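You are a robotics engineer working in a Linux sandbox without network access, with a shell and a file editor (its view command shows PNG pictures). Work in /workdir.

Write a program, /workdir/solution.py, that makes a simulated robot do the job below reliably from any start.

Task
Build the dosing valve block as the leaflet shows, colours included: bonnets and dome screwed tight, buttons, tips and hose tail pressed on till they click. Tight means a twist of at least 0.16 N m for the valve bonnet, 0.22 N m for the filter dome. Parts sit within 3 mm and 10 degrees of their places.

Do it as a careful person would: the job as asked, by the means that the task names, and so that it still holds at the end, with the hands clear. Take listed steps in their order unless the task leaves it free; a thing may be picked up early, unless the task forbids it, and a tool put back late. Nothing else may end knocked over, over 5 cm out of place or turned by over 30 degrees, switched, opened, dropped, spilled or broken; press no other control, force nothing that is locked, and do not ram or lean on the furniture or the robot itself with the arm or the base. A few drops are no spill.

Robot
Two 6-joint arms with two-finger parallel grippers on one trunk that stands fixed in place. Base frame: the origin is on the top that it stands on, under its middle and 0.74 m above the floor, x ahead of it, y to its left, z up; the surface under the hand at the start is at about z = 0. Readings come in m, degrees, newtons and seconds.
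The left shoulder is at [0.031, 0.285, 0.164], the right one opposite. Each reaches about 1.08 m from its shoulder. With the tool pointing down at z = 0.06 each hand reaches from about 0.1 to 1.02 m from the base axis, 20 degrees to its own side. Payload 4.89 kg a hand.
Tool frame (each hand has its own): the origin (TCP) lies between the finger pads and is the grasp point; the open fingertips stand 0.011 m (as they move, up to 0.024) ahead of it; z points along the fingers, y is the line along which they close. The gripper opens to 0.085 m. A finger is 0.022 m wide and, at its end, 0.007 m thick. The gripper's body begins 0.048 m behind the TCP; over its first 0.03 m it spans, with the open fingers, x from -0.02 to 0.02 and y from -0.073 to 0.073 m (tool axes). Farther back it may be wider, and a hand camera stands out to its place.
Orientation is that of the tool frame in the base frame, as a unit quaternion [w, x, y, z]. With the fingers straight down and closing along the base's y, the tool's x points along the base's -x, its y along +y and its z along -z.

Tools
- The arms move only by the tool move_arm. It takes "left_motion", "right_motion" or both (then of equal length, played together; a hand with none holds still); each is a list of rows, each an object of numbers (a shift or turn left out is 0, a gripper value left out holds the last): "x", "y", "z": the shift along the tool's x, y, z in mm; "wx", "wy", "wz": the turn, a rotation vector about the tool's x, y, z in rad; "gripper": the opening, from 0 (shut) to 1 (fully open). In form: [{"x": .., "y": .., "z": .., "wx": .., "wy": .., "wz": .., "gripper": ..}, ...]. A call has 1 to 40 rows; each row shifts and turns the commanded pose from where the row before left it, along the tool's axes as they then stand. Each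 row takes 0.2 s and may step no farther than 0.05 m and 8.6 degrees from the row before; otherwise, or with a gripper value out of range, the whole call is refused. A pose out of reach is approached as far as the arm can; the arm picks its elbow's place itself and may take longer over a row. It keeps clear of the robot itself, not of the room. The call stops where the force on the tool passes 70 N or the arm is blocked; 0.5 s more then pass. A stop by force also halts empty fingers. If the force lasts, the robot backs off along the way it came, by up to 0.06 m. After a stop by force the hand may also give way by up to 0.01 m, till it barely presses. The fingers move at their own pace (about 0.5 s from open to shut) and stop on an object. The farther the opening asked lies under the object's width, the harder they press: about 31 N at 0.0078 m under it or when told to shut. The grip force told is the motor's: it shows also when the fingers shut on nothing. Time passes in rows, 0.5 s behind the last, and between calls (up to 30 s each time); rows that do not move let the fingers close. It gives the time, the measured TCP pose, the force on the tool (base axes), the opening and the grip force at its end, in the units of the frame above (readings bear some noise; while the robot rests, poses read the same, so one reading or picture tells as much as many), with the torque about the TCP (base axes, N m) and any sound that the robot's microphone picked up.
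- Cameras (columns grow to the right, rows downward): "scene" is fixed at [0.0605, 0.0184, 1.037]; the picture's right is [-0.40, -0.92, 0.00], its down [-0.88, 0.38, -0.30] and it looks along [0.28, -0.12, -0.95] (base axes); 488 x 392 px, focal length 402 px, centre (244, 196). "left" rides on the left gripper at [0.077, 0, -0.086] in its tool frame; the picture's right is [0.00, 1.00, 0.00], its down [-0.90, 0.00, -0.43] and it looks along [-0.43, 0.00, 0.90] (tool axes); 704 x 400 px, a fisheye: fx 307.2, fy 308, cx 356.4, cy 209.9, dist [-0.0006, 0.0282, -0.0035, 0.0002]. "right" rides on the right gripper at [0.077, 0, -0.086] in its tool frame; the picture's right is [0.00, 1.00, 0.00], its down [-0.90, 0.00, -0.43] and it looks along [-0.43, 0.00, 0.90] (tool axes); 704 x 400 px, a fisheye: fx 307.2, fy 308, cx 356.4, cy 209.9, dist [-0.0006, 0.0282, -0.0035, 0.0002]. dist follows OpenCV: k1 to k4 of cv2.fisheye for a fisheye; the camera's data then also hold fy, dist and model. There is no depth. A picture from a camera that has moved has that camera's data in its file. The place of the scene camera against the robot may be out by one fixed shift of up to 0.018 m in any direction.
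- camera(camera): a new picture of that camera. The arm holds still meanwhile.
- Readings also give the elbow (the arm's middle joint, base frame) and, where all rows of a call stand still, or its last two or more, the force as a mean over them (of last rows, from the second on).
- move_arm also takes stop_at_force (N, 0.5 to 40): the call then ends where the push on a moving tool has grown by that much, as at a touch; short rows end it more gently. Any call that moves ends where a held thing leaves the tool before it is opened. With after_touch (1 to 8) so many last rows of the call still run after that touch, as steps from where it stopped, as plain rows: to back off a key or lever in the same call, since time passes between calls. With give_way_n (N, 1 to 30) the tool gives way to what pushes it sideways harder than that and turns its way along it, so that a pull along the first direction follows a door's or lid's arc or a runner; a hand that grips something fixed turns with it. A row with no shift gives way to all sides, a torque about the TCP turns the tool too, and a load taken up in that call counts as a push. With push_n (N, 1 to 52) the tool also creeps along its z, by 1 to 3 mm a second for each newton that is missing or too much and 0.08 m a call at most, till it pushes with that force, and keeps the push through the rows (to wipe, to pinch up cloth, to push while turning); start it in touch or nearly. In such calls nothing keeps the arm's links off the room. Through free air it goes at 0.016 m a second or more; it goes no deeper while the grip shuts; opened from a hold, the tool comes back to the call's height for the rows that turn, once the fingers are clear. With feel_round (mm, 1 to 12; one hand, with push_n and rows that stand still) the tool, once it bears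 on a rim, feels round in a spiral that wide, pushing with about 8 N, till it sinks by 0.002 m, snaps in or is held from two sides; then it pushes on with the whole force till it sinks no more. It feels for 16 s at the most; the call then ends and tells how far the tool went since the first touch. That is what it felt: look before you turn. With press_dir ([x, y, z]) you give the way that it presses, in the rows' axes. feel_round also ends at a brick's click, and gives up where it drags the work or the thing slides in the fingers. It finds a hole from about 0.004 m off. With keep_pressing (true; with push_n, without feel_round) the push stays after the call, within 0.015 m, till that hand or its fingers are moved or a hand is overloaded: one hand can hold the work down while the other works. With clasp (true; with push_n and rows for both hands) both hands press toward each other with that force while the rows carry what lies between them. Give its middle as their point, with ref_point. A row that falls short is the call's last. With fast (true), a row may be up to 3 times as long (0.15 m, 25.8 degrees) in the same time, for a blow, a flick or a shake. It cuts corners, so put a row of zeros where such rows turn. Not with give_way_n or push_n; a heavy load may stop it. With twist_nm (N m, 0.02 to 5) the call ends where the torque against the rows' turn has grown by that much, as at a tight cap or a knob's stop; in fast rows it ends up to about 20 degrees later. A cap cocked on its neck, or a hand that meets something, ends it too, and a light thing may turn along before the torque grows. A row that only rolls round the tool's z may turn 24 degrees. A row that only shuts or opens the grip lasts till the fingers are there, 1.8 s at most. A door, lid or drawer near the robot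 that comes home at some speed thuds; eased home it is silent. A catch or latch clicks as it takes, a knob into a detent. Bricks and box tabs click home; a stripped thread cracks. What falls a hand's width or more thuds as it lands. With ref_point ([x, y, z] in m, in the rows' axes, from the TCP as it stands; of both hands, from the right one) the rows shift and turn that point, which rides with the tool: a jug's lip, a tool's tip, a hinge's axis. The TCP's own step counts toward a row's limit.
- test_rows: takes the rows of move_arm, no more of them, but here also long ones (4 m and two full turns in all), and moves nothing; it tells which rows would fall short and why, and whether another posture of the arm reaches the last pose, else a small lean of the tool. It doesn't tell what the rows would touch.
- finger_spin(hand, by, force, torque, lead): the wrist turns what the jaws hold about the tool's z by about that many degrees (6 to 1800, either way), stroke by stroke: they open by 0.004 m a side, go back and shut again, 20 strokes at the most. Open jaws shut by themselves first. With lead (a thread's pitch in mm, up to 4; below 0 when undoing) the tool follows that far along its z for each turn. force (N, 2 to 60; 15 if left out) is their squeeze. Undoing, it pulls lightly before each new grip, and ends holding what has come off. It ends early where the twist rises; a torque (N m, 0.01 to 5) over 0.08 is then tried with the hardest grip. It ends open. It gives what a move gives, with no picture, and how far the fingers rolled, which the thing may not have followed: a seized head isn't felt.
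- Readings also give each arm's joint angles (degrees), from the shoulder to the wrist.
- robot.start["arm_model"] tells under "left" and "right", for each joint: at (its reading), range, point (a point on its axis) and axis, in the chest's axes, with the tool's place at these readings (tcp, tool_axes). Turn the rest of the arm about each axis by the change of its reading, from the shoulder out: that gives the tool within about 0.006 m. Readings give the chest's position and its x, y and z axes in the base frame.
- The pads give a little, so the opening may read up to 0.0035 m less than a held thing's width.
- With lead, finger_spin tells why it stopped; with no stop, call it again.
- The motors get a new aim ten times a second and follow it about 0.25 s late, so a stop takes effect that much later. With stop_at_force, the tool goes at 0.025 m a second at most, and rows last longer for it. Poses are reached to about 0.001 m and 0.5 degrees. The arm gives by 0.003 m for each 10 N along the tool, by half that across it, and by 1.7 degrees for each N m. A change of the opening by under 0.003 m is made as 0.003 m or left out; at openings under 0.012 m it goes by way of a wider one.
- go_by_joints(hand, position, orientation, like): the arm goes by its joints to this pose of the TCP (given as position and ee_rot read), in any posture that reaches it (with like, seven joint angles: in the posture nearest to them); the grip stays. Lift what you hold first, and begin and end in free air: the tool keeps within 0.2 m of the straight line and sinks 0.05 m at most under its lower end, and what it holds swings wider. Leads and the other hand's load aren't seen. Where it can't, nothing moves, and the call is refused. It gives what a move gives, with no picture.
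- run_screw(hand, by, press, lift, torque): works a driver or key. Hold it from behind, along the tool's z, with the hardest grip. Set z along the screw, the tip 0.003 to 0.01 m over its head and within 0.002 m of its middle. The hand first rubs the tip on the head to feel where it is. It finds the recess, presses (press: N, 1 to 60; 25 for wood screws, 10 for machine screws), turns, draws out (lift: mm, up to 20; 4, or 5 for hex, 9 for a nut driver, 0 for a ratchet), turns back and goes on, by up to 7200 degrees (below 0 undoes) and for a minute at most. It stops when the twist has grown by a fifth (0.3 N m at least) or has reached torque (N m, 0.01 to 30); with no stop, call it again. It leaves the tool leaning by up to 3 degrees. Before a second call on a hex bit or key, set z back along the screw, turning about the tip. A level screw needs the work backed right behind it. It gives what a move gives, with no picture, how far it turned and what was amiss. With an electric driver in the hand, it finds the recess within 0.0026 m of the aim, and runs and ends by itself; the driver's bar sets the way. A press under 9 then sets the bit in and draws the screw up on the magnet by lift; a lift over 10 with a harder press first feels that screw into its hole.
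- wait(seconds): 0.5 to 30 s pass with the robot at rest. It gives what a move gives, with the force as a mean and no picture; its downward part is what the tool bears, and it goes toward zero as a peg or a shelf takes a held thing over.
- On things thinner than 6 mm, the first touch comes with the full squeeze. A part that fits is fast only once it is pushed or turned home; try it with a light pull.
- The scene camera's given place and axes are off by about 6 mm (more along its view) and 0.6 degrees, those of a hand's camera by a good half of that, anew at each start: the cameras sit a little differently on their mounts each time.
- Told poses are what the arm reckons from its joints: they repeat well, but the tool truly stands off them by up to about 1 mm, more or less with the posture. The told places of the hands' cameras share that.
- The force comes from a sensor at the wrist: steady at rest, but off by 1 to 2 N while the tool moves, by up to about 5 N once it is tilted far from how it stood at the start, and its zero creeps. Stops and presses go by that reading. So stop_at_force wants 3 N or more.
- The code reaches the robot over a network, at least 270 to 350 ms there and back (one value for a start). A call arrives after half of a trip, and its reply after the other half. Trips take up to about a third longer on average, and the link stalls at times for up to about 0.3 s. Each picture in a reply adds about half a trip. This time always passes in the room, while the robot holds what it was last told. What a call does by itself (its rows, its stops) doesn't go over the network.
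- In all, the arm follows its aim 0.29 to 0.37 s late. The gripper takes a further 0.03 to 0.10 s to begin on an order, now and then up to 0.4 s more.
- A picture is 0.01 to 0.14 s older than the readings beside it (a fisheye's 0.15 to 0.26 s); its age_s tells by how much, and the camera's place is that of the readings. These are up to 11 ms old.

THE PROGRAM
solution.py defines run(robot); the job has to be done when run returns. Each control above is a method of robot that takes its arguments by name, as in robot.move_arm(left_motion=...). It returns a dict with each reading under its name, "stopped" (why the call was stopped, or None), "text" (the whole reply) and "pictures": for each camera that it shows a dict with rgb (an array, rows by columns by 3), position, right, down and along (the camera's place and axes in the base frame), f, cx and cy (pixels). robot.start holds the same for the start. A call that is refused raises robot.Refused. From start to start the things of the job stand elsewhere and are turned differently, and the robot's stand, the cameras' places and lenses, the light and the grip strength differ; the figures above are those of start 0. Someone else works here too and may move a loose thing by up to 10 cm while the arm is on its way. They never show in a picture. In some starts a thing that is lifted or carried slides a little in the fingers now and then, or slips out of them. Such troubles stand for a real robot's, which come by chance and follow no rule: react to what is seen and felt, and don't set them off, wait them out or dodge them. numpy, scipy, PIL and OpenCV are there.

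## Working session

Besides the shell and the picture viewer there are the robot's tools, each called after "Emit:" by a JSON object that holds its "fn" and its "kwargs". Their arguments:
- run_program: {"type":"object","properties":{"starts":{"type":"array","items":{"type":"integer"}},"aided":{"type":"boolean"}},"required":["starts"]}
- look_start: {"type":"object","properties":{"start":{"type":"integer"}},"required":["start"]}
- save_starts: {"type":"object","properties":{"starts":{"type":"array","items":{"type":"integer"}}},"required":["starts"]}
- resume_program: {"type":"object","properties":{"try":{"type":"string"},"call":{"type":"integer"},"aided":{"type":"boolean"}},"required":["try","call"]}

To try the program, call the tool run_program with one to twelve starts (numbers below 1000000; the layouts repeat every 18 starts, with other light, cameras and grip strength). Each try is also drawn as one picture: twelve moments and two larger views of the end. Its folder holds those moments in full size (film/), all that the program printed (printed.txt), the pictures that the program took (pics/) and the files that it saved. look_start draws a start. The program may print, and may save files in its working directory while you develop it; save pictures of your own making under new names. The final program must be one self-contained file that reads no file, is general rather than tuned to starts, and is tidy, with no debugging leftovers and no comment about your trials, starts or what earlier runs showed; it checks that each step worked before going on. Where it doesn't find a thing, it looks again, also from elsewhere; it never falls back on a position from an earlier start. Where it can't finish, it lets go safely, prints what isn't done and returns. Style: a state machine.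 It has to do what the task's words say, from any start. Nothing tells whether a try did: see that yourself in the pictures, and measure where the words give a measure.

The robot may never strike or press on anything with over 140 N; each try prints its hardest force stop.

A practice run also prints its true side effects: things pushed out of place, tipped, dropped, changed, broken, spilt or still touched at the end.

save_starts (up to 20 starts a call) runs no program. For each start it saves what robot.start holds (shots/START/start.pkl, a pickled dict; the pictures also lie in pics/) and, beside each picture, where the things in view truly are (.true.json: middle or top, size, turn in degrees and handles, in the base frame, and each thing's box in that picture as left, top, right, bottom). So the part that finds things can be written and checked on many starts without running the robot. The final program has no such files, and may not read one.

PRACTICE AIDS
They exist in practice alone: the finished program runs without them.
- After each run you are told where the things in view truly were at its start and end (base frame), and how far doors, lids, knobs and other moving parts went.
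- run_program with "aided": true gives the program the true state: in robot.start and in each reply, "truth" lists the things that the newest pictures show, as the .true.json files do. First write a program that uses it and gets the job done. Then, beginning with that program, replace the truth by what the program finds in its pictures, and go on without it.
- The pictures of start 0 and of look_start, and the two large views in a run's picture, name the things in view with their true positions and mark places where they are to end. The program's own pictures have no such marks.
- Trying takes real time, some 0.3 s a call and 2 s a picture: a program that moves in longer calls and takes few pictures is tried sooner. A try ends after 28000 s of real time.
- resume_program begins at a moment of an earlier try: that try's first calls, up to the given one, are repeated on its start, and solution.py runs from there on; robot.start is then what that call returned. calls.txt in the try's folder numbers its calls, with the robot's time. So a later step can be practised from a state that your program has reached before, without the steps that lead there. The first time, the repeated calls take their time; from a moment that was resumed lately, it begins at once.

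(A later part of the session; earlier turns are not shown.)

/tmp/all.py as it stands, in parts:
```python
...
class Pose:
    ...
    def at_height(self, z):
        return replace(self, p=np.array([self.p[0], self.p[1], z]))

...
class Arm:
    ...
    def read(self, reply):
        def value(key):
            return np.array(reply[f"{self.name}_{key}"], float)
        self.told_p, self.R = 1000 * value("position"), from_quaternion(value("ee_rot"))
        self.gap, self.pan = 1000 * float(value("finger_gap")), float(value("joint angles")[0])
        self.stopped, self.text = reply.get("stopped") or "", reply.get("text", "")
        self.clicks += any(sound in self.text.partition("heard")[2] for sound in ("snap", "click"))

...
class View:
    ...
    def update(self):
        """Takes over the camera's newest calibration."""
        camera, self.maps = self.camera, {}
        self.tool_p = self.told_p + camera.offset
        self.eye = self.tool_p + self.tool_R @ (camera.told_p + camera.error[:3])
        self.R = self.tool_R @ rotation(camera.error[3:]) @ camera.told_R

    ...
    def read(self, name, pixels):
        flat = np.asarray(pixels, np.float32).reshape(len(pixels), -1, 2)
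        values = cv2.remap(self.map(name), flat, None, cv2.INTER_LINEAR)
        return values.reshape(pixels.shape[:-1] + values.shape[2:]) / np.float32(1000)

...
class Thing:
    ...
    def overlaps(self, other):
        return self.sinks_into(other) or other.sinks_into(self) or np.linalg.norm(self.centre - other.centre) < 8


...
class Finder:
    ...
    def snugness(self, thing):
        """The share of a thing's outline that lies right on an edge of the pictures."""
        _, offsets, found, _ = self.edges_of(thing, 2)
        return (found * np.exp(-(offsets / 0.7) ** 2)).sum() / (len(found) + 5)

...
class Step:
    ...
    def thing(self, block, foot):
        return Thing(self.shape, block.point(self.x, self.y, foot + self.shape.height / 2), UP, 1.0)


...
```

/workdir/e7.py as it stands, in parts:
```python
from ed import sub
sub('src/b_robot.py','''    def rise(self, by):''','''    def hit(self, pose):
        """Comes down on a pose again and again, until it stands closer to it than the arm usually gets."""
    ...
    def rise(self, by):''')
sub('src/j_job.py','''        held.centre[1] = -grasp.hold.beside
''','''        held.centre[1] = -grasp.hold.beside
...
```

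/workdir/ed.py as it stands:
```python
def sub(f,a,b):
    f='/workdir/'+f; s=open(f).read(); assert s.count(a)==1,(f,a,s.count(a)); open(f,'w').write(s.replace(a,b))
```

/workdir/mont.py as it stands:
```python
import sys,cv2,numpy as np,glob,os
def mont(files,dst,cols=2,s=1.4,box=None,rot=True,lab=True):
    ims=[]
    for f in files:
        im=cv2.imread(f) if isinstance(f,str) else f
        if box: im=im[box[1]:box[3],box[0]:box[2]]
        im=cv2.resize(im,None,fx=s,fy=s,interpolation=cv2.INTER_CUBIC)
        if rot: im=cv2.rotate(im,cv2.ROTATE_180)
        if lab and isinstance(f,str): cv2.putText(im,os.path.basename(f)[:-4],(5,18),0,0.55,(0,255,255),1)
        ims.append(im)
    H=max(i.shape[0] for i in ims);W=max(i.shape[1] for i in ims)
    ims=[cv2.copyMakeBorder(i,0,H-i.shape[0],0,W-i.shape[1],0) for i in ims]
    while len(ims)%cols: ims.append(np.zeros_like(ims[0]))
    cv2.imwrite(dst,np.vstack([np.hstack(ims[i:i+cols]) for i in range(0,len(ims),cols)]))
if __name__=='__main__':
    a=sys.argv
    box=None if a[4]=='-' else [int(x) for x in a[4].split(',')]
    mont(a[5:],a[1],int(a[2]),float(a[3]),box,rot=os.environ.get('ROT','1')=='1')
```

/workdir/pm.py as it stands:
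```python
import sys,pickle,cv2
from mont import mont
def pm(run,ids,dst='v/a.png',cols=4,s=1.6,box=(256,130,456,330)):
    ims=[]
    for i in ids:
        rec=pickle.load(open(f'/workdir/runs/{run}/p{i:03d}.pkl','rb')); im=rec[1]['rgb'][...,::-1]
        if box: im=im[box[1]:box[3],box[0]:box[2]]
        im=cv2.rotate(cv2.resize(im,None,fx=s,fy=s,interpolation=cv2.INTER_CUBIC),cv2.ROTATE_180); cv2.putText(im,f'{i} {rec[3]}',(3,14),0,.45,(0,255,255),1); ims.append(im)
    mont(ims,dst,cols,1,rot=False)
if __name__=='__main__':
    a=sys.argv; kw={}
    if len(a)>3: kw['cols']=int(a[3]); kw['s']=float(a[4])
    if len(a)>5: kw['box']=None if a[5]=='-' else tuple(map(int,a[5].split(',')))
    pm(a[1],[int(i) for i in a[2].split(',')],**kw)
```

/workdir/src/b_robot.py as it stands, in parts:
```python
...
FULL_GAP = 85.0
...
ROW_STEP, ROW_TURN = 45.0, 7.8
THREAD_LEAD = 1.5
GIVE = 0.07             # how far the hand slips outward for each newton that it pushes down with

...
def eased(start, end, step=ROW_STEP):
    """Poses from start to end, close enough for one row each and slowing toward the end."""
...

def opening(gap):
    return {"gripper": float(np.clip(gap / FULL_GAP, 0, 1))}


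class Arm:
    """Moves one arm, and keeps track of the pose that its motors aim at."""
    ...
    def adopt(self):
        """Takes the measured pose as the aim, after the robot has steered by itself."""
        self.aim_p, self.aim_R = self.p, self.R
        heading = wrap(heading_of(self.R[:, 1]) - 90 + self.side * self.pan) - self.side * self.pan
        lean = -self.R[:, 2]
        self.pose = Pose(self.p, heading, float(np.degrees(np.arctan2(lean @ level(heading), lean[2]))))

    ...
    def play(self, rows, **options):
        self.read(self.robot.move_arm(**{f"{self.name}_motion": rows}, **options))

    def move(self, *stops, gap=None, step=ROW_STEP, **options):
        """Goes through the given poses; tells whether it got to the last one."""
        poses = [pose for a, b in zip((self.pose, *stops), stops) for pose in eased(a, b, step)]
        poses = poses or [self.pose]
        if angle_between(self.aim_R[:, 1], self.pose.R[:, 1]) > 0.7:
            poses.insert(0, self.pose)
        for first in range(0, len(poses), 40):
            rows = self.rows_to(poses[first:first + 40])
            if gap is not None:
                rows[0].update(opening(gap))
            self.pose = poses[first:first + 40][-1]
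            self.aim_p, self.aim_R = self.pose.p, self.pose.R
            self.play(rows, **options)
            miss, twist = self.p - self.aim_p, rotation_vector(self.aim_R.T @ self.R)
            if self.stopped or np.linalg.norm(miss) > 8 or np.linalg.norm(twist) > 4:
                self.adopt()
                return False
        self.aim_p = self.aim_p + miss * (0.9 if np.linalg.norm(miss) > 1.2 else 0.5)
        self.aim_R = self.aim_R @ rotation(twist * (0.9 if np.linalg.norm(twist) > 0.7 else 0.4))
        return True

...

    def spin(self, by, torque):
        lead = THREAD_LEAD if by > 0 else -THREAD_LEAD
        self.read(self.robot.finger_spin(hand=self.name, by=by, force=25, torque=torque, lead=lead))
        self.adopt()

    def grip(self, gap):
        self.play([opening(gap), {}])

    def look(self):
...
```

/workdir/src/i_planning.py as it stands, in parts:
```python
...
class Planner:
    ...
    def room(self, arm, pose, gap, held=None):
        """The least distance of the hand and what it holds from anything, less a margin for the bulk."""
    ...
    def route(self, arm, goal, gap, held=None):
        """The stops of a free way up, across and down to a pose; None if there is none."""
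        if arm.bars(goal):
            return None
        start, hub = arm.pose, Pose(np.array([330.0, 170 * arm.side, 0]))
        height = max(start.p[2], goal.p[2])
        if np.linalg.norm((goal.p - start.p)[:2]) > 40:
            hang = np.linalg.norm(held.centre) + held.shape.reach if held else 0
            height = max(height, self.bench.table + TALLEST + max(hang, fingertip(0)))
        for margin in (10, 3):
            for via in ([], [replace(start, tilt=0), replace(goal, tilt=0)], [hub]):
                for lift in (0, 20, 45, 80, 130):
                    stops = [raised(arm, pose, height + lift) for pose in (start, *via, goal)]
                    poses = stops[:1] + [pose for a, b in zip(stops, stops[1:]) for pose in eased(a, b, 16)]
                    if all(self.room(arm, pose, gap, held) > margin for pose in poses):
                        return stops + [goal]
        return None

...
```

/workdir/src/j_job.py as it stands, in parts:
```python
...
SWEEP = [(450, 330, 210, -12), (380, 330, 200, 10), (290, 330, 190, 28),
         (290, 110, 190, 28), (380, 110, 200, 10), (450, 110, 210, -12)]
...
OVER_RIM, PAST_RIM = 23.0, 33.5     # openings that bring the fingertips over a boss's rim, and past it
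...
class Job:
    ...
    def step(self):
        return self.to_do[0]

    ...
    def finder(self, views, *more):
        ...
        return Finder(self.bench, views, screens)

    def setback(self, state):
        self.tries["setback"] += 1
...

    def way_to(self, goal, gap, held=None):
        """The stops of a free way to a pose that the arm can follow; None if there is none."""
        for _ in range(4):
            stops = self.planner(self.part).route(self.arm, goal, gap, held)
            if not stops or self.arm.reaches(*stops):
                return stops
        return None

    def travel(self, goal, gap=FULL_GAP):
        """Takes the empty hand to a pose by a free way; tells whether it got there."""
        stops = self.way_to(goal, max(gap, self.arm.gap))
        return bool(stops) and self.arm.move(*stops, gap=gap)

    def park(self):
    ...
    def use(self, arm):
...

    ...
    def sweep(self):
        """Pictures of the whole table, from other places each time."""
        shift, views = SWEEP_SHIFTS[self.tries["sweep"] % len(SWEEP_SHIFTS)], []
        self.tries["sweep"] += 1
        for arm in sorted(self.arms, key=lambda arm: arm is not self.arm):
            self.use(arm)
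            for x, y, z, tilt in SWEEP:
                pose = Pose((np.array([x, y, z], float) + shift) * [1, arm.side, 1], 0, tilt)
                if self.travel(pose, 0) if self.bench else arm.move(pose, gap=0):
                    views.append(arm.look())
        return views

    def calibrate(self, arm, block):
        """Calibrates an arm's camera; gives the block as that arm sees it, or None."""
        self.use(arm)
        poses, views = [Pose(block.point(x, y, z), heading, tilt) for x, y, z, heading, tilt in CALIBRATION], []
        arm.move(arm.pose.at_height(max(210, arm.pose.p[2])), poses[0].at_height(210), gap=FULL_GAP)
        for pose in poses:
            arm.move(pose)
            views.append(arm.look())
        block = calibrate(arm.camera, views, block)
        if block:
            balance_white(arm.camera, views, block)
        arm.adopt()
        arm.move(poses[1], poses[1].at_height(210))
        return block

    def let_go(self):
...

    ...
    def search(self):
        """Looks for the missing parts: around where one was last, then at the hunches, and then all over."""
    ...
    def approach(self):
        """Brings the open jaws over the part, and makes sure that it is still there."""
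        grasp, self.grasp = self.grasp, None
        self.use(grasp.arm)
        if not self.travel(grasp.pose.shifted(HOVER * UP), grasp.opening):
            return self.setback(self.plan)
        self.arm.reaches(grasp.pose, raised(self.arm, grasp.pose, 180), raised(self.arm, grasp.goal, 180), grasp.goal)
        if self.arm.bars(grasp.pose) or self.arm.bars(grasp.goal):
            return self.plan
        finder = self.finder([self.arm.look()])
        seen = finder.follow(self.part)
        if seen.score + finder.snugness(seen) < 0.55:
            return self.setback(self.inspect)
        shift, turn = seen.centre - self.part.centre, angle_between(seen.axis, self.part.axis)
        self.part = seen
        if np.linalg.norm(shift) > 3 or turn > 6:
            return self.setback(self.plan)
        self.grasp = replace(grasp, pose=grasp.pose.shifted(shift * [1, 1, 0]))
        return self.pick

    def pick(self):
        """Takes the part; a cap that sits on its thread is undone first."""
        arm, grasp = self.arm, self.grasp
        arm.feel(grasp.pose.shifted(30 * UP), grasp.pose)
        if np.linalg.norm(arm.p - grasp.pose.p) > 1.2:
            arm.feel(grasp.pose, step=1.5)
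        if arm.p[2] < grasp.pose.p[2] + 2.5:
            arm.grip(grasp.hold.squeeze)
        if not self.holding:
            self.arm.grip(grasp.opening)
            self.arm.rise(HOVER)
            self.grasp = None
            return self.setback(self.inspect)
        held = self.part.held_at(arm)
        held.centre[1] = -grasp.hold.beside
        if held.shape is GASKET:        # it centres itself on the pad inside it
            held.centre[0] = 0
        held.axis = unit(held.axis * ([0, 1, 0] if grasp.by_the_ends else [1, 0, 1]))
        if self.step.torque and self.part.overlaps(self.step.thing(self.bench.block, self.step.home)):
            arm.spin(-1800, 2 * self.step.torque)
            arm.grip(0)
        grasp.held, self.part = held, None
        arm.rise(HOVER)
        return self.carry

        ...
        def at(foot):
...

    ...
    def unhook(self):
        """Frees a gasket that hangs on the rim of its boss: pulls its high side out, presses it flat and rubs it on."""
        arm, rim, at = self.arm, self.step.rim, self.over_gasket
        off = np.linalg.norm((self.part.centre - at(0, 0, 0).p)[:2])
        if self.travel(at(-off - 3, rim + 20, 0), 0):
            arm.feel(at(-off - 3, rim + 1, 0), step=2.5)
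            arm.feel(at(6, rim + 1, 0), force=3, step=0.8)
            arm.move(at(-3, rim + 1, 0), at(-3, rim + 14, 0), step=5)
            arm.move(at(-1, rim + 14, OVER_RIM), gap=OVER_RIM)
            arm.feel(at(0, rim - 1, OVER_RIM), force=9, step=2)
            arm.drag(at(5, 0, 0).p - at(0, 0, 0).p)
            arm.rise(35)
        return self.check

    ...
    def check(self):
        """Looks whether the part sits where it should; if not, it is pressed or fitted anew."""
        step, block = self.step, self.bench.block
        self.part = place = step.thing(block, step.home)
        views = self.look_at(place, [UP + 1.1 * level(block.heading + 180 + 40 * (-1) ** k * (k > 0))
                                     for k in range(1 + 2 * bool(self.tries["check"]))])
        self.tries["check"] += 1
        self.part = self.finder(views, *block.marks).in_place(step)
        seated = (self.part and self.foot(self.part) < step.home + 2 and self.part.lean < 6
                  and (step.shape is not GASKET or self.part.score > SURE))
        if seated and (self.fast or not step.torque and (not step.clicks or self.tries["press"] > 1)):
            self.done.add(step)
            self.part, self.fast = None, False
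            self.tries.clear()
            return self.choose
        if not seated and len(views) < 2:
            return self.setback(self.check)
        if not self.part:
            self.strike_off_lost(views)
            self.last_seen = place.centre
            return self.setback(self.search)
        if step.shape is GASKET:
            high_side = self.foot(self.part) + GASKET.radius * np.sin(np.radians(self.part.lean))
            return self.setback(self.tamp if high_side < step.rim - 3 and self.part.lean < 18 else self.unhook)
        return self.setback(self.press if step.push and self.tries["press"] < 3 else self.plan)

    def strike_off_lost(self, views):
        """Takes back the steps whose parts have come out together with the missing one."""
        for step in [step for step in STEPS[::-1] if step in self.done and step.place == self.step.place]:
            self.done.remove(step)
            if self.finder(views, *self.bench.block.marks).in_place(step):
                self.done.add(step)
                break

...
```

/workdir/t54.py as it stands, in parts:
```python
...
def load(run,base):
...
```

```bash
cd /workdir && cat devsol.py snap.py; echo ------; cat t56.py; echo ------; cat t57.py; echo -----; cat t31.py; echo -----; cat lq.py; echo ----; cat ed.py; echo ---; cat lib.py
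```

```text
import sys,glob,traceback,io; sys.path.insert(0,'/workdir')
from dev import *
exec(compile(''.join(open(f).read() for f in sorted(glob.glob('/workdir/src/*.py'))),'SRC','exec'))
STOP=99; RESUME=None; AFTER=None; BEFORE=None
exec(open('/workdir/snap.py').read())
exec(open('/workdir/cfg.py').read())
def T(t): return 'None' if not t else '%s %s %s l%.1f h%.0f s%.2f'%(t.shape.paint,t.shape.name,np.round(t.centre,1),t.lean,heading_of(t.axis),t.score)
def P(p): return '%s h%.0f t%.1f'%(np.round(p.p,1),p.heading,p.tilt)
def spy(cls,name,fmt):
    f=getattr(cls,name)
    def g(s,*a,**k):
        t0=time.process_time(); r=f(s,*a,**k); log('   ',name,fmt(s,a,r),'cpu%.1f'%(time.process_time()-t0)); return r
    setattr(cls,name,g)
spy(Finder,'examine',lambda s,a,r:T(r)+(' snug %.2f n%d'%(s.snugness(r),len(s.views)) if r else ''))
spy(Finder,'follow',lambda s,a,r:T(r)+' d%s snug %.2f'%(np.round(r.centre-a[0].centre,1),s.snugness(r)))
spy(Finder,'in_hand',lambda s,a,r:'%s d%s turn%s s%.2f snug %.2f'%(r.shape.name,np.round((r.centre-a[0].centre)@a[1],1),np.round(np.degrees(np.cross(a[0].axis,r.axis))@a[1],1),r.score,s.snugness(r)))
def ip(s,a,r):
    if not r: return str(a[0])+' None'
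    return '%s %s lean %.1f s%.2f snug %.2f'%(a[0],np.round(r.centre-a[0].thing(s.bench.block,a[0].home).centre,1),r.lean,r.score,s.snugness(r))
spy(Finder,'in_place',ip)
spy(Finder,'block_now',lambda s,a,r:'%s %.2f snug %.2f'%(np.round(r.origin,2),r.heading,s.snugness(Landmarks(GASKET,r.origin,r.R[:,0]))))
spy(Finder,'survey',lambda s,a,r:''.join('\n      '+T(t) for t in r[0])+''.join('\n      spare '+T(t) for t in r[1]))
def run(robot):
    R=Rec(robot); trail=[]
    if RESUME:
        job,n,calls=restore(*RESUME[:2],R,*RESUME[2:]); job.__dict__.setdefault('hunches',[]); state=getattr(job,n); R.calls=calls; log('resumed',RESUME,n)
    else: job=Job(R); state=job.survey
    try:
        if BEFORE: state=BEFORE(job,R) or state
        while state and len(job.done)<STOP:
            n=state.__name__; st=str(job.step) if job.to_do else 'end'; R.tag=f'{len(job.done)} {n}'; log('==',n,st,dict(job.tries) or '')
            pickle.dump(dict(calls=R.calls,state=n,progress=len(job.done),bench=job.bench and (job.bench.block.origin,job.bench.block.heading,job.bench.leaflet.origin,job.bench.leaflet.heading),cams={a.name:a.camera.__dict__ for a in job.arms},
                loose=[(SHAPES.index(t.shape),t.centre,t.axis,t.score) for t in job.loose],part=job.part and (SHAPES.index(job.part.shape),job.part.centre,job.part.axis,job.part.score),
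                held=job.grasp and (SHAPES.index(job.grasp.held.shape),job.grasp.held.centre,job.grasp.held.axis,1.),pic=R.n,job=freeze(job)),open('states.pk','ab'))
            sb=job.tries['setback']; t0=time.process_time(); state=state()
            if n=='plan': g=job.grasp; log('    ',*((g.arm.name,P(g.pose),'open %.0f'%g.opening,'>',P(g.goal),'STAGED' if g.staged else '') if g else ('NO PLAN',)),'cpu%.1f'%(time.process_time()-t0))
            if job.tries['setback']>sb or n in('search','shove'): trail.append(f'{len(job.done)}:{n}')
        if AFTER: AFTER(job,R)
    except Exception:
        log(traceback.format_exc()); print(traceback.format_exc()[-500:])
    print('done',len(job.done),'t%.0f cpu%.0f'%(R.last['time_s'],time.process_time()),' '.join(trail[:14]))
import io,pickle,os
_ALL=SHAPES+[AREA]; _G=globals(); _seen={}
def freeze(job):
    class Pk(pickle.Pickler):
        def persistent_id(s,o):
            if isinstance(o,Shape): return ('shape',_ALL.index(o))
            if isinstance(o,Step): return ('step',STEPS.index(o))
            if isinstance(o,type) and _G.get(o.__name__) is o and o.__name__!='Counter': return ('cls',o.__name__)
            if type(o).__name__=='Rec': return ('robot',)
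            if isinstance(o,np.ndarray) and o.size>20000:
                if id(o) not in _seen: _seen[id(o)]=(os.path.abspath(f'big{len(_seen)}.npy'),o); np.save(_seen[id(o)][0],o)
                return ('big',_seen[id(o)][0])
    b=io.BytesIO(); Pk(b).dump(job); return b.getvalue()
def thaw(data,robot=None):
    class Un(pickle.Unpickler):
        def persistent_load(s,p):
            return _ALL[p[1]] if p[0]=='shape' else STEPS[p[1]] if p[0]=='step' else _G[p[1]] if p[0]=='cls' else robot if p[0]=='robot' else np.load(p[1])
    return Un(io.BytesIO(data)).load()
def restore(run,calls,robot=None,which=0):
    f=open(f'/workdir/runs/{run}/states.pk','rb'); S=[]
    while True:
        try: s=pickle.load(f)
        except EOFError: break
        if s['calls']==calls: S.append(s)
    s=S[which]; return thaw(s['job'],robot),s['state'],s['calls']
------
from t31 import *
exec(open('snap.py').read())
def P(p): return '%s h%.0f t%.0f'%(np.round(p.p),p.heading,p.tilt)
def jobat(run,state,prog,k=0):
    s=[s for s in states(run) if s['state']==state and s['progress']==prog][k]; print('calls',s['calls'],'pic',s['pic']); return thaw(s['job'])
if __name__=='__main__':
    job=jobat('015_start49','plan',17,1); pl=job.planner(); th=job.part; print(job.bench.block,[P(b) for a in job.arms for b in a.barred])
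    ch=pl.choices(th)
    gs=list(islice(pl.grasps(th,ch,lambda g:0.5*abs(g.pose.tilt)),200)); print(len(ch),len(gs),sorted({(g.arm.name,round(g.pose.heading),g.pose.tilt,g.by_the_ends) for g in gs}))
    print([s.round() for s in islice(pl.free_spots(gs[0].pose.p),12)])
    for pose,rested in islice(pl.ways_down(gs[0],False),30):
        g=pl.plan(rested,job.step,0); print(P(pose),rested.axis.round(2),g and (g.arm.name,P(g.pose)))
------
from t56 import *
job=jobat('015_start49','plan',17,0); th=job.part
for a in job.arms: a.barred=[]
pl=job.planner()
for it in range(3):
    t=time.time(); g=pl.plan(th,job.step); print(g and (g.arm.name,P(g.pose),P(g.goal),g.staged),'%.1f'%(time.time()-t))
    if not g: break
    r=job.planner(th).route(g.arm,g.pose.shifted(HOVER*UP),g.opening); print(r and [P(p) for p in r])
    old=g.arm.pose; g.arm.pose=g.pose.shifted(HOVER*UP)
    r=job.planner().route(g.arm,g.goal.shifted(CLEAR*UP),g.width,g.held); print(r and [P(p) for p in r]); g.arm.pose=old
    g.arm.barred.append(g.pose)
for s in islice(pl.shoves(th),4): print(s[0].name,P(s[1]),P(s[2]))
print(Finder(job.bench,[]).survey(Counter([SPRING,TAIL]),[]),find_block([]))
-----
from lib import *
def states(run):
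    f=open(f'/workdir/runs/{run}/states.pk','rb'); out=[]
    while True:
        try: out.append(pickle.load(f))
        except EOFError: return out
def setup(run):
    cams,vs=loadrun(run); S=states(run)
    for h,c in cams.items(): c.__dict__.update(S[2]['cams'][h])
    for v in vs: v.__init__(v.camera,pickle.load(open(f'/workdir/runs/{run}/p{v.n:03d}.pkl','rb'))[1],v.told_p,v.gap)
    return cams,{v.n:v for v in vs},S
def bench_of(s):
    o,h,lo,lh=s['bench']; return Bench(Block(o,h),Block(lo,lh))
if __name__=='__main__':
  for run in sys.argv[1:]:
    cams,V,S=setup(run)
    for s in S:
        if s['state']=='check':
            b=bench_of(s); k=s['progress']; v=V[s['pic']+1]
            for kk in [k]+[j for j in range(k+1,18) if STEPS[j].place==STEPS[k].place][:1]:
                F=Finder(b,[v],[t.thing(b.block,t.home) for t in STEPS[:kk] if STEPS.index(t)<=k]+b.block.marks); st=STEPS[kk]
                r=F.slid(st.thing(b.block,st.home),np.outer(np.arange(-2,st.rim-st.home+2,.5),UP)); r=F.refine(r,[.3,.6,3,3,3,.01])
                print('   ABSENT' if kk>k else '',st,(r.centre-st.thing(b.block,st.home).centre).round(1),'l%.1f s%.2f snug %.2f'%(r.lean,r.score,F.snugness(r)),end='')
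            print()
-----
"""compact call log: lq.py RUN 'start regex' N [skip regex]"""
import sys,re
L=open(f'/workdir/runs/{sys.argv[1]}/log.txt').read().split('\n'); i=next(k for k,l in enumerate(L) if re.search(sys.argv[2],l)); n=0
for l in L[i:]:
    if 'block_now' in l or len(sys.argv)>4 and re.search(sys.argv[4],l): continue
    for a,b in(('head pan.*',''),('stopped in row (\\d+) \\(\\w+ hand\\):','r\\1'),('move_a ',''),('Tz [-0-9.]*',''),("\\{'stop_at_force': ([\\d.]+)\\}",'f\\1'),(' \\d+/\\d+s',''),(", 'press_dir': \\[.*?\\]",''),(" \\{'(insert|setback|press|check|search).*",''),('cpu\\S+',''),(' +',' '),('\\[ ','[')): l=re.sub(a,b,l)
    print(l[:210]); n+=1
    if n>=int(sys.argv[3]): break
----
def sub(f,a,b):
    f='/workdir/'+f; s=open(f).read(); assert s.count(a)==1,(f,a,s.count(a)); open(f,'w').write(s.replace(a,b))
---
import glob,pickle,json,os,time,sys
SRC=''.join(open(f).read() for f in sorted(glob.glob('/workdir/src/*.py')))
exec(compile(SRC,'SRC','exec'))
np.set_printoptions(suppress=True,linewidth=200,precision=2)
A=lambda *x:np.array(x,float)
def loadrun(run):
    d=f'/workdir/runs/{run}/'; k=int(run.split('start')[1]); cams={}; vs=[]
    for f in sorted(glob.glob(d+'p[0-9]*.pkl')):
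        rec=pickle.load(open(f,'rb')); h,pic,r=rec[:3]
        if h not in cams:
            c=Camera.__new__(Camera); c.told_R=about_y(-25.47)@about_z(90); c.told_p=A(77,0,-86); c.error=np.zeros(6); c.offset=np.zeros(3); c.white=np.full(3,4.8); cams[h]=c
        v=View(cams[h],pic,1000*np.array(r[h+'_position']),1000*r[h+'_finger_gap']); v.tag=rec[3] if len(rec)>3 else ''; v.truth=rec[4] if len(rec)>4 else None; v.h=h; v.n=int(f[-7:-4]); vs.append(v)
    return cams,vs
def crop(v,c,half=28,s=5,things=(),pts=None):
    im=cv2.resize(v.rgb[...,::-1],None,fx=1,fy=1); u=v.project(np.array(c,float)); px=half*307/np.linalg.norm(c-v.eye); k=half*s/px
    M=np.array([[-k,0,half*s+k*u[0]],[0,-k,half*s+k*u[1]]]); o=cv2.warpAffine(im,M,(2*half*s,2*half*s),flags=cv2.INTER_CUBIC)
    P=[t.seen_from(v.eye)[0] for t in things]+([pts] if pts is not None else [])
    for p in P:
        for q in v.project(p[v.sees(p)])@M[:,:2].T+M[:,2]: cv2.circle(o,tuple(np.round(q).astype(int)),1 if s>3 else 0,(0,255,255),-1)
    return o
def grid(ims,cols,dst='/workdir/v/a.png'):
    from mont import mont
    mont(list(ims),dst,cols,1,rot=False)
```

```bash
cd /workdir && cat dev.py && grep -h "finger" runs/025_start60/log.txt | cut -c1-330 | head -12; grep -h -A3 "finger_spin" runs/025_start60/calls.txt | head -20 | cut -c1-300
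```

```text
import sys,os,pickle,glob,json,time
import numpy as np
np.set_printoptions(suppress=True,linewidth=200,precision=2)
LOG=None
def log(*a):
    global LOG
    if LOG is None: LOG=open('log.txt','w')
    print(*a,file=LOG,flush=True)
class Rec:
    """wraps the robot: logs calls and saves pictures"""
    def __init__(s,robot): s.r=robot; s.start=robot.start; s.Refused=robot.Refused; s.last=robot.start; s.n=0; s.calls=0; s.tag=''; s.t0=time.time()
    def _note(s,name,kw,r):
        s.calls+=1
        if 'left_position' in r: s.last=r
        h=kw.get('hand') or ('left' if 'left_motion' in kw else 'right')
        if name=='test_rows' and 'every row' not in r['text']: log(f'#{s.calls} TEST',r['text'][:300])
        if name in('camera','test_rows'): return
        o={k:v for k,v in kw.items() if not k.endswith('motion') and k!='hand'}
        extra=[l for l in r.get('text','').split('\n') if l.strip() and not any(l.startswith(p) for p in('time_s','left_','right_','chest'))]
        extra=[l for l in extra if 'joints allow' not in l and not l.startswith('stopped')]; st=(r['stopped'] or '').replace('the force on the tool changed by as much as was asked','TOUCH').split('; the commanded')[0]
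        log(f"#{s.calls} {time.time()-s.t0:.0f}/{r['time_s']:.0f}s {name[:6]} {h[0]}",np.round(np.array(r[h+'_position'])*1000,1),'F',np.round(r[h+'_force'],1),'Tz %.2f'%r[h+'_wrist_torque'][2],'g %.1f/%.0f'%(r[h+'_finger_gap']*1000,r[h+'_gripper_force']),o or '',st,' | '.join(extra)[:400])
    def camera(s,camera):
        r=s.r.camera(camera=camera); s.n+=1; s._note('camera',{},r)
        pickle.dump((camera,r['pictures'][camera],{k:v for k,v in s.last.items() if k not in('pictures','truth')},s.tag,r.get('truth')),open(f'p{s.n:03d}.pkl','wb')); log(f'#{s.calls} pic {s.n}',s.tag); return r
    def __getattr__(s,name):
        f=getattr(s.r,name)
        def g(**kw):
            r=f(**kw); s._note(name,kw,r); return r
        return g
#449 2186/1033s finger l [423.6  -4.6 102.4] F [0.2 0.1 0.8] Tz 0.04 g 57.2/0 {'by': 1500, 'force': 25, 'torque': 0.3, 'lead': 1.5} the twist at the wrist rose to the torque asked for fingers rolled: 1033.0 | strokes: 8
449 1033.3 s finger_spin
450 1034.9 s move_arm
451 1037.2 s move_arm
452 1037.5 s test_rows
```

```bash
cd /workdir && for r in runs/015_* runs/025_*; do echo -n "$r: "; grep -h "finger" $r/log.txt | grep -o "rolled[^|]*" | grep -o "rolled: *-\?[0-9]*" | sed 's/rolled: *//' | tr '\n' ' '; echo; done
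```

```text
runs/015_start36: 
runs/015_start38: 1036 1030 29 1052 
runs/015_start40: 1080 0 1020 39 1036 
runs/015_start41: 1034 1030 29 1045 
runs/015_start42: 1037 1030 30 1047 
runs/015_start43: 1037 1020 39 1047 
runs/015_start44: 1080 7 1010 38 1048 
runs/015_start45: 1036 1020 39 1046 
runs/015_start46: 1080 0 1020 39 1035 
runs/015_start47: 1036 1030 29 1046 
runs/015_start49: 1037 1020 39 1047 
runs/015_start50: 
runs/025_start54: 1034 1030 38 1043 
runs/025_start55: 1080 0 1020 37 1046 
runs/025_start57: 1032 1020 37 1042 
runs/025_start58: 1080 0 1020 38 1033 
runs/025_start59: 1037 -840 
runs/025_start60: 1033 
runs/025_start61: 1035 1020 39 1045 
runs/025_start65: 1032 1030 38 1042 
runs/025_start66: 1033 1030 38 1049 
runs/025_start67: 1033 1020 38 1043 
runs/025_start68: 1034 
runs/025_start85: 
```

```bash
cd /workdir && grep -h "finger" runs/025_start58/log.txt runs/025_start59/log.txt| cut -c1-420; python lq.py 025_start59 'finger l' 40 | cut -c1-200
```

```text
#262 1390/612s finger l [424.3  95.1 103.2] F [ 0.2 -0.4  0. ] Tz -0.01 g 58.1/0 {'by': 1500, 'force': 25, 'torque': 0.3, 'lead': 1.5}  fingers rolled: 1080.0 | strokes: 7
#263 1469/634s finger l [424.4  95.2 103.4] F [0.2 0.  0.2] Tz -0.01 g 58.1/0 {'by': 1500, 'force': 25, 'torque': 0.3, 'lead': 1.5} the twist at the wrist rose to the torque asked for fingers rolled: 0.0 | strokes: 2
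#287 1812/753s finger r [425.    5.9 100.5] F [-0.5 -0.4  0.6] Tz 0.00 g 57.5/0 {'by': 1500, 'force': 25, 'torque': 0.22, 'lead': 1.5}  fingers rolled: 1020.0 | strokes: 7
#288 1885/778s finger r [424.9   5.7 101. ] F [-0.4  0.1  0.4] Tz 0.01 g 57.5/0 {'by': 1500, 'force': 25, 'torque': 0.22, 'lead': 1.5} the twist at the wrist rose to the torque asked for fingers rolled: 38.0 | strokes: 2
#341 2410/971s finger l [423.8 -85.5 100.5] F [ 0.5 -0.2  0.1] Tz -0.02 g 55.9/0 {'by': 1500, 'force': 25, 'torque': 0.22, 'lead': 1.5} the twist at the wrist rose to the torque asked for fingers rolled: 1033.0 | strokes: 8
#257 1388/579s finger l [424.7  -5.  101.9] F [-0.7  0.1 -0.3] Tz -0.03 g 58.1/0 {'by': 1500, 'force': 25, 'torque': 0.3, 'lead': 1.5} the twist at the wrist rose to the torque asked for fingers rolled: 1037.0 | strokes: 8
#278 1703/676s finger l [423.8  -4.9 112.4] F [-0.9  0.8 -0.1] Tz -0.02 g 57.0/0 {'by': -1800, 'force': 25, 'torque': 0.6, 'lead': -1.5}  fingers rolled: -840.0 | strokes: 6
#257 finger l [424.7 -5. 101.9] F [-0.7 0.1 -0.3] g 58.1/0 {'by': 1500, 'force': 25, 'torque': 0.3, 'lead': 1.5} the twist at the wrist rose to the torque asked for fingers rolled: 1037.0 | strokes: 8
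#258 l [424.7 -5. 101.9] F [-0.6 0.2 -0.4] g 46.9/0 
#259 l [424.4 -5. 151.5] F [-0.5 0.1 -0.1] g 46.9/0 
== check dome (left)
#261 l [406.1 -5.1 133.1] F [1.3 1.1 -0.9] g 84.7/0 
#262 pic 59 8 check
 in_place dome (left) [-0. 0.3 6.4] lean 0.4 s0.53 snug 0.36 
== check dome (left)
#264 l [405.9 -6.1 132.3] F [1.5 1.5 -0.8] g 84.7/0 
#265 pic 60 8 check
#267 l [407.4 4.2 132.5] F [1.1 -0.3 -1.7] g 84.7/0 
#268 pic 61 8 check
#270 l [408. -15.5 131.9] F [1.3 1.1 -1. ] g 84.7/0 
#271 pic 62 8 check
 in_place dome (left) [-0.1 0.3 6.5] lean 0.7 s0.53 snug 0.33 
== plan dome (left)
 left [425.5 -5.7 108.5] h0 t0.0 open 51 > [425.5 -6. 109.5] h0 t-0.2 
== approach dome (left)
#273 l [425.4 -5.7 153.6] F [-0.4 0. -0.9] g 50.8/0 
#275 pic 63 8 approach
 follow black dome [426.8 -5.2 83.1] l0.7 h-74 s1.02 d[1.3 0.4 0. ] snug 0.32 
== pick dome (left)
#276 l [425.8 -4.8 108.3] F [-0.9 1.3 0.2] g 50.8/0 f4.5 
#277 l [425.6 -5. 108.7] F [0. -0.9 0.1] g 38.5/35 
#278 finger l [423.8 -4.9 112.4] F [-0.9 0.8 -0.1] g 57.0/0 {'by': -1800, 'force': 25, 'torque': 0.6, 'lead': -1.5} fingers rolled: -840.0 | strokes: 6
#279 l [423.4 -4.8 112.7] F [-2.3 1.3 0.7] g 38.5/36 
#280 l [423.1 -5. 155.4] F [-0.6 -2.6 -18.3] g 39.2/36 
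== carry dome (left)
#282 l [426.9 -4.3 173.9] F [2.2 5.2 -14.2] g 39.2/36 
== aim dome (left)
#283 pic 64 8 aim
 in_hand dome d[0.2 0. -0. ] turn[0.1 -0.1 -0. ] s0.00 snug 0.22 
== insert dome (left)
#284 l [424.7 -6.3 168.7] F [0.2 0.9 -16.7] g 39.2/36 f4.5 r3 TOUCH 
#285 l [424.1 -5.4 167.9] F [0.6 1.5 -16. ] g 39.2/36 f8 r4 TOUCH 
#286 l [430. 6.7 146.2] F [-1.4 -0.1 -16.1] g 39.2/36 {'push_n': 9, 'feel_round': 3} r8 it sank and bears again, or is held from two sides the left tool went since the first touch: [0.0056, 0.0124, -0
#287 l [424.2 -4.5 169. ] F [-0.5 0.5 -17.8] g 38.8/36 
== put_aside dome (left)
== carry dome (left)
#289 l [423.4 -4.2 191.2] F [-1.1 0.3 -0.1] g 0.0/29 r4 the held thing left the tool 
```

```bash
cd /workdir && export OMP_NUM_THREADS=1 OPENBLAS_NUM_THREADS=1 && python - <<'E'
import pickle
for run,n in(('025_start59',59),('025_start59',62)):
    r=pickle.load(open(f'runs/{run}/p{n:03d}.pkl','rb'))
    t=r[4]
    print([x for x in t if 'dome' in str(x).lower()][:1])
E
python pm.py 025_start59 59,60,61,62 2 1 - 
```

```text
[]
[]
```

View /workdir/v/a.png

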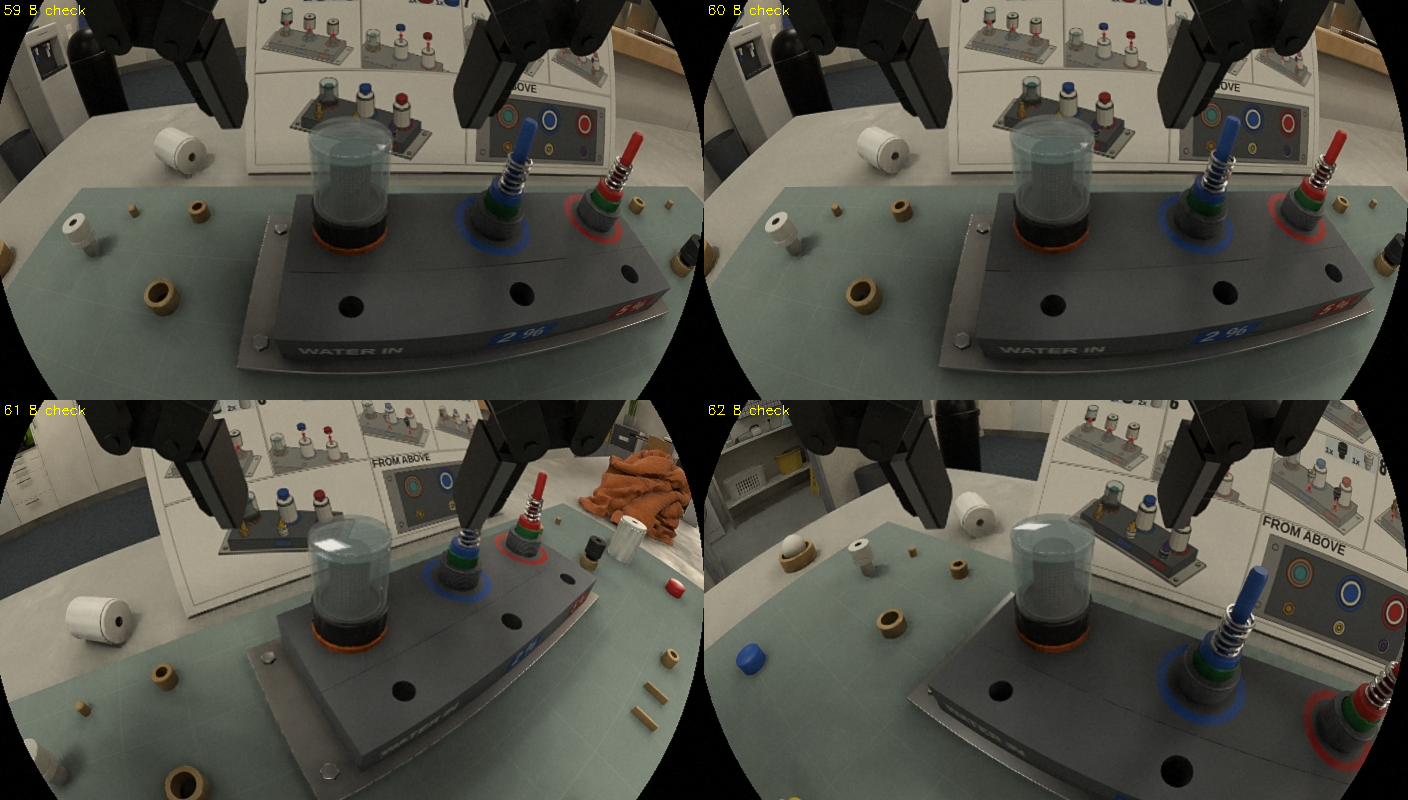

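```bash
cd /workdir && python - <<'E'
import glob,re
rows=[]
for f in sorted(glob.glob('runs/015_*/log.txt')+glob.glob('runs/025_*/log.txt')):
    L=open(f).read().split('\n')
    for i,l in enumerate(L):
        m=re.search(r'follow (\w+ [\w ]+?) \[.* s(-?[\d.]+) d\[.*snug ([\d.]+)',l)
        if m:
            s,sn=float(m[2]),float(m[3])
            if s+sn<0.85:
                nxt=next((x for x in L[i:i+40] if 'examine' in x or x.startswith('== pick')),'')
                rows.append((f[5:16],m[1],s,sn,re.search(r'\[.*?\]',l)[0],nxt.strip()[:70]))
last=None
for r in rows:
    if (r[0],r[1])!=last or 'dome' not in r[1]: print(*r)
    last=(r[0],r[1])
E
```

```text
015_start38 black dome 0.0 0.59 [434.8 254.8  37.1] == pick dome (left)
015_start38 purple tip 0.05 0.22 [ 329.7 -331.9   24. ] examine purple tip [ 334.2 -341.4   16. ] l91.3 h92 s1.41 snug 0.55 n2
015_start40 black dome 0.0 0.6 [434.7 355.1  36.9] == pick dome (left)
015_start41 black dome 0.0 0.56 [435.6 255.3  34.5] == pick dome (left)
015_start43 black dome 0.0 0.63 [384.6 255.   36.5] == pick dome (left)
015_start46 black dome 0.0 0.54 [434.1 354.7  37.4] examine black dome [434.6 354.8  36.8] l0.0 h133 s1.29 snug 0.54 n2 cp
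015_start49 black dome 0.0 0.63 [385.7 255.4  37.1] == pick dome (left)
025_start54 black dome 0.0 0.66 [434.9 254.5  36.8] == pick dome (left)
025_start58 black dome 0.0 0.58 [435.5 355.7  37.2] == pick dome (left)
025_start58 white nozzle 0.0 0.11 [426.9 228.9  26.8] examine None cpu2.3
025_start60 black dome 0.0 0.53 [434.2 254.8  33.8] examine black dome [434.6 254.9  36.6] l0.0 h128 s1.30 snug 0.54 n2 cp
025_start65 black dome 0.0 0.62 [435.3 255.1  37.2] == pick dome (left)
025_start66 steel spring 0.0 0.13 [470.5  73.6  19.2] examine None cpu2.2
025_start66 black dome 0.0 0.57 [434.7 255.1  37.2] == pick dome (left)
025_start68 black dome 0.0 0.48 [435.2 254.6  37.1] examine black dome [435.3 254.8  36.9] l0.0 h-133 s1.12 snug 0.46 n2 c
025_start85 steel spring 0.0 0.23 [421.5   4.7  19. ] examine None cpu2.1
```

```bash
cd /workdir && python - <<'E'
from ed import sub
# 1 screwed caps
sub('src/b_robot.py','''    def spin(self, by, torque):
        lead = THREAD_LEAD if by > 0 else -THREAD_LEAD
        self.read(self.robot.finger_spin(hand=self.name, by=by, force=25, torque=torque, lead=lead))
        self.adopt()
''','''    def spin(self, by, torque):
        """Turns what the jaws hold along its thread; tells how far the fingers rolled."""
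        lead = THREAD_LEAD if by > 0 else -THREAD_LEAD
        self.read(self.robot.finger_spin(hand=self.name, by=by, force=25, torque=torque, lead=lead))
        self.adopt()
        return sum(map(float, re.findall(r"fingers rolled: (-?[\\d.]+)", self.text)[:1]))
''')
sub('src/j_job.py','''        for _ in range(4):
            arm.spin(1500, step.torque)
            self.fast = "torque asked for" in arm.stopped
            if self.fast:
                break
        self.let_go()
        return self.check
''','''        rolled = 0
        for _ in range(4):
            rolled += arm.spin(1500, step.torque)
            self.fast = "torque asked for" in arm.stopped
            if self.fast:
                break
        self.let_go()
        return self.tick_off if self.fast and abs(rolled - THREAD_TURN) < 200 else self.check
''')
sub('src/b_robot.py','''THREAD_LEAD = 1.5
''','''THREAD_LEAD, THREAD_TURN = 1.5, 1060.0     # a cap's lead, and its turn from the thread's start to its end
''')
sub('src/j_job.py','''            self.done.add(step)
            self.part, self.fast = None, False
            self.tries.clear()
            return self.choose
        if not seated''','''            return self.tick_off
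        if not seated''')
sub('src/j_job.py','''    def strike_off_lost(self, views):''','''    def tick_off(self):
        self.done.add(self.step)
        self.part, self.fast = None, False
        self.tries.clear()
        return self.choose

    def strike_off_lost(self, views):''')
sub('src/j_job.py','''            arm.grip(grasp.hold.squeeze)
        if not self.holding:
''','''            arm.grip(grasp.hold.squeeze)
        if self.holding and self.step.torque and self.part.overlaps(self.step.thing(self.bench.block, self.step.home)):
            for _ in range(3):
                arm.spin(-1800, 2 * self.step.torque)
                if self.holding:
                    break
        if not self.holding:
''')
sub('src/j_job.py','''        if self.step.torque and self.part.overlaps(self.step.thing(self.bench.block, self.step.home)):
            arm.spin(-1800, 2 * self.step.torque)
            arm.grip(0)
        grasp.held''','''        grasp.held''')
# 2 follow
sub('src/j_job.py','''        if seen.score + finder.snugness(seen) < 0.55:
            return self.setback(self.inspect)
''','''        if seen.score + 1.5 * finder.snugness(seen) < 0.55:
            self.tries["doubt"] += 1
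            if self.tries["doubt"] % 2:     # the close look that follows counts for more than this one
                return self.setback(self.inspect)
            seen = self.part
''')
# 3 travel
sub('src/b_robot.py','def move(self, *stops, gap=None, step=ROW_STEP, **options):','def move(self, *stops, step=ROW_STEP, **options):')
sub('src/b_robot.py','''            if gap is not None:
                rows[0].update(opening(gap))
''','')
sub('src/b_robot.py','''        self.play([opening(gap), {}])
''','''        self.play([{"gripper": float(np.clip(gap / FULL_GAP, 0, 1))}, {}])
''')
sub('src/b_robot.py','''def opening(gap):
    return {"gripper": float(np.clip(gap / FULL_GAP, 0, 1))}


''','')
sub('src/j_job.py','''        """Takes the empty hand to a pose by a free way; tells whether it got there."""
        stops = self.way_to(goal, max(gap, self.arm.gap))
        return bool(stops) and self.arm.move(*stops, gap=gap)
''','''        """Takes the empty hand to a pose by a free way, opening it aloft; tells whether it got there."""
        arm, stops = self.arm, self.way_to(goal, gap)
        if stops and abs(arm.gap - gap) > 1.5:
            if not arm.move(stops.pop(0)):
                return False
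            arm.grip(gap)
        return bool(stops) and arm.move(*stops)
''')
sub('src/j_job.py','''            self.use(arm)
            for x, y, z, tilt in SWEEP:''','''            self.use(arm)
            if not self.bench:
                arm.grip(0)
            for x, y, z, tilt in SWEEP:''')
sub('src/j_job.py','else arm.move(pose, gap=0):','else arm.move(pose):')
sub('src/j_job.py','''poses[0].at_height(210), gap=FULL_GAP)
''','''poses[0].at_height(210))
        arm.grip(FULL_GAP)
''')
sub('src/j_job.py','''            arm.move(at(-3, rim + 1, 0), at(-3, rim + 14, 0), step=5)
            arm.move(at(-1, rim + 14, OVER_RIM), gap=OVER_RIM)
''','''            arm.move(at(-3, rim + 1, 0), at(-3, rim + 14, 0), at(-1, rim + 14, OVER_RIM), step=5)
            arm.grip(OVER_RIM)
''')
sub('src/i_planning.py','''                    poses = stops[:1] + [pose for a, b in zip(stops, stops[1:]) for pose in eased(a, b, 16)]
                    if all(self.room(arm, pose, gap, held) > margin for pose in poses):
''','''                    passed = [(stops[0], between) for between in np.linspace(gap, arm.gap, 4)]
                    passed += [(pose, gap) for a, b in zip(stops, stops[1:]) for pose in eased(a, b, 16)]
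                    if all(self.room(arm, *state, held) > margin for state in passed):
''')
sub('src/i_planning.py','''"""The stops of a free way up, across and down to a pose; None if there is none."""''','''"""The stops of a free way up, across and down to a pose; None if there is none.

        The fingers take the given opening at the first stop.
        """''')
E
grep -n "gap=" src/*.py; cat t62.py; cat t58.py; cat t59.py
```

```text
src/j_job.py:101:    def travel(self, goal, gap=FULL_GAP):
from t61 import *
def show(tag,b,sw,wanted,known):
    F=Finder(b,sw,known); found,sp=F.survey(wanted,known); d=lambda m:'%s %s l%.0f %.2f'%(m.shape.name,m.centre.round().astype(int),m.lean,m.score)
    print(tag,'missing',sum(wanted.values())-len(found),' | '.join(d(m) for m in found if m.shape.name in('spring','bonnet') or m.score<.6),' SPARES ',' | '.join(d(m) for m in sp),flush=True)
if __name__=='__main__':
  for run in sys.argv[1:]:
    b,sw,s=first(run); show(run+' first by%d'%(b.bystanders.distance(b.block.point(-45,445,0)[None])[0]<=0),b,sw,Counter(st.shape for st in STEPS),[])
    cams,V,S=setup(run)
    for s,n in zip(S,S[1:]):
        if s['state']=='search' and n['pic']-s['pic']>8 and '015' in run:
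            k=s['progress']; show('   sweep %d'%k,b,[V[i] for i in range(s['pic']+1,n['pic']+1)],Counter(st.shape for st in STEPS[k:]),[t.thing(b.block,t.home) for t in STEPS[:k]])
from t31 import *
import glob
rows=[]
for run in sys.argv[1:]:
    try: cams,V,S=setup(run)
    except Exception as e: print(run,e); continue
    for i,s in enumerate(S):
        if s['state']=='check':
            b=bench_of(s); k=s['progress']
            if s['pic']+1 not in V: continue
            v=V[s['pic']+1]
            ok = i+1<len(S) and S[i+1]['progress']>k
            for kk in [k]+[j for j in range(k+1,18) if STEPS[j].place==STEPS[k].place][:1]:
                F=Finder(b,[v],[t.thing(b.block,t.home) for t in STEPS[:kk] if STEPS.index(t)<=k]+b.block.marks); st=STEPS[kk]
                r=F.slid(st.thing(b.block,st.home),np.outer(np.arange(-2,st.rim-st.home+2,.5),UP)); r=F.refine(r,[.3,.6,3,3,3,.01])
                rows.append((run,kk,kk>k,ok,(r.centre-st.thing(b.block,st.home).centre)[2],r.lean,r.score,F.snugness(r)))
    del V
pickle.dump(rows,open('o58_%s.pk'%sys.argv[1],'wb'))
from lib import *
import glob
rows=sum((pickle.load(open(f,'rb')) for f in glob.glob('o58_*.pk')),[])
for k,st in enumerate(STEPS):
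    pres=[r for r in rows if r[1]==k and not r[2] and r[3]]; ab=[r for r in rows if r[1]==k and r[2]]; bad=[r for r in rows if r[1]==k and not r[2] and not r[3]]
    print('%-22s'%st,'ok', ' '.join('%.2f'%x for x in sorted(r[6] for r in pres)[:4]),'| snug',' '.join('%.2f'%x for x in sorted(r[7] for r in pres)[:3]),'| dz %.1f..%.1f'%(min(r[4] for r in pres),max(r[4] for r in pres)),'| absent',' '.join('%.2f'%x for x in sorted((r[6] for r in ab),reverse=True)[:3]),'| notok',' '.join('%s:%.1f/%.0f/%.2f'%(r[0][-2:],r[4],r[5],r[6]) for r in bad))
```

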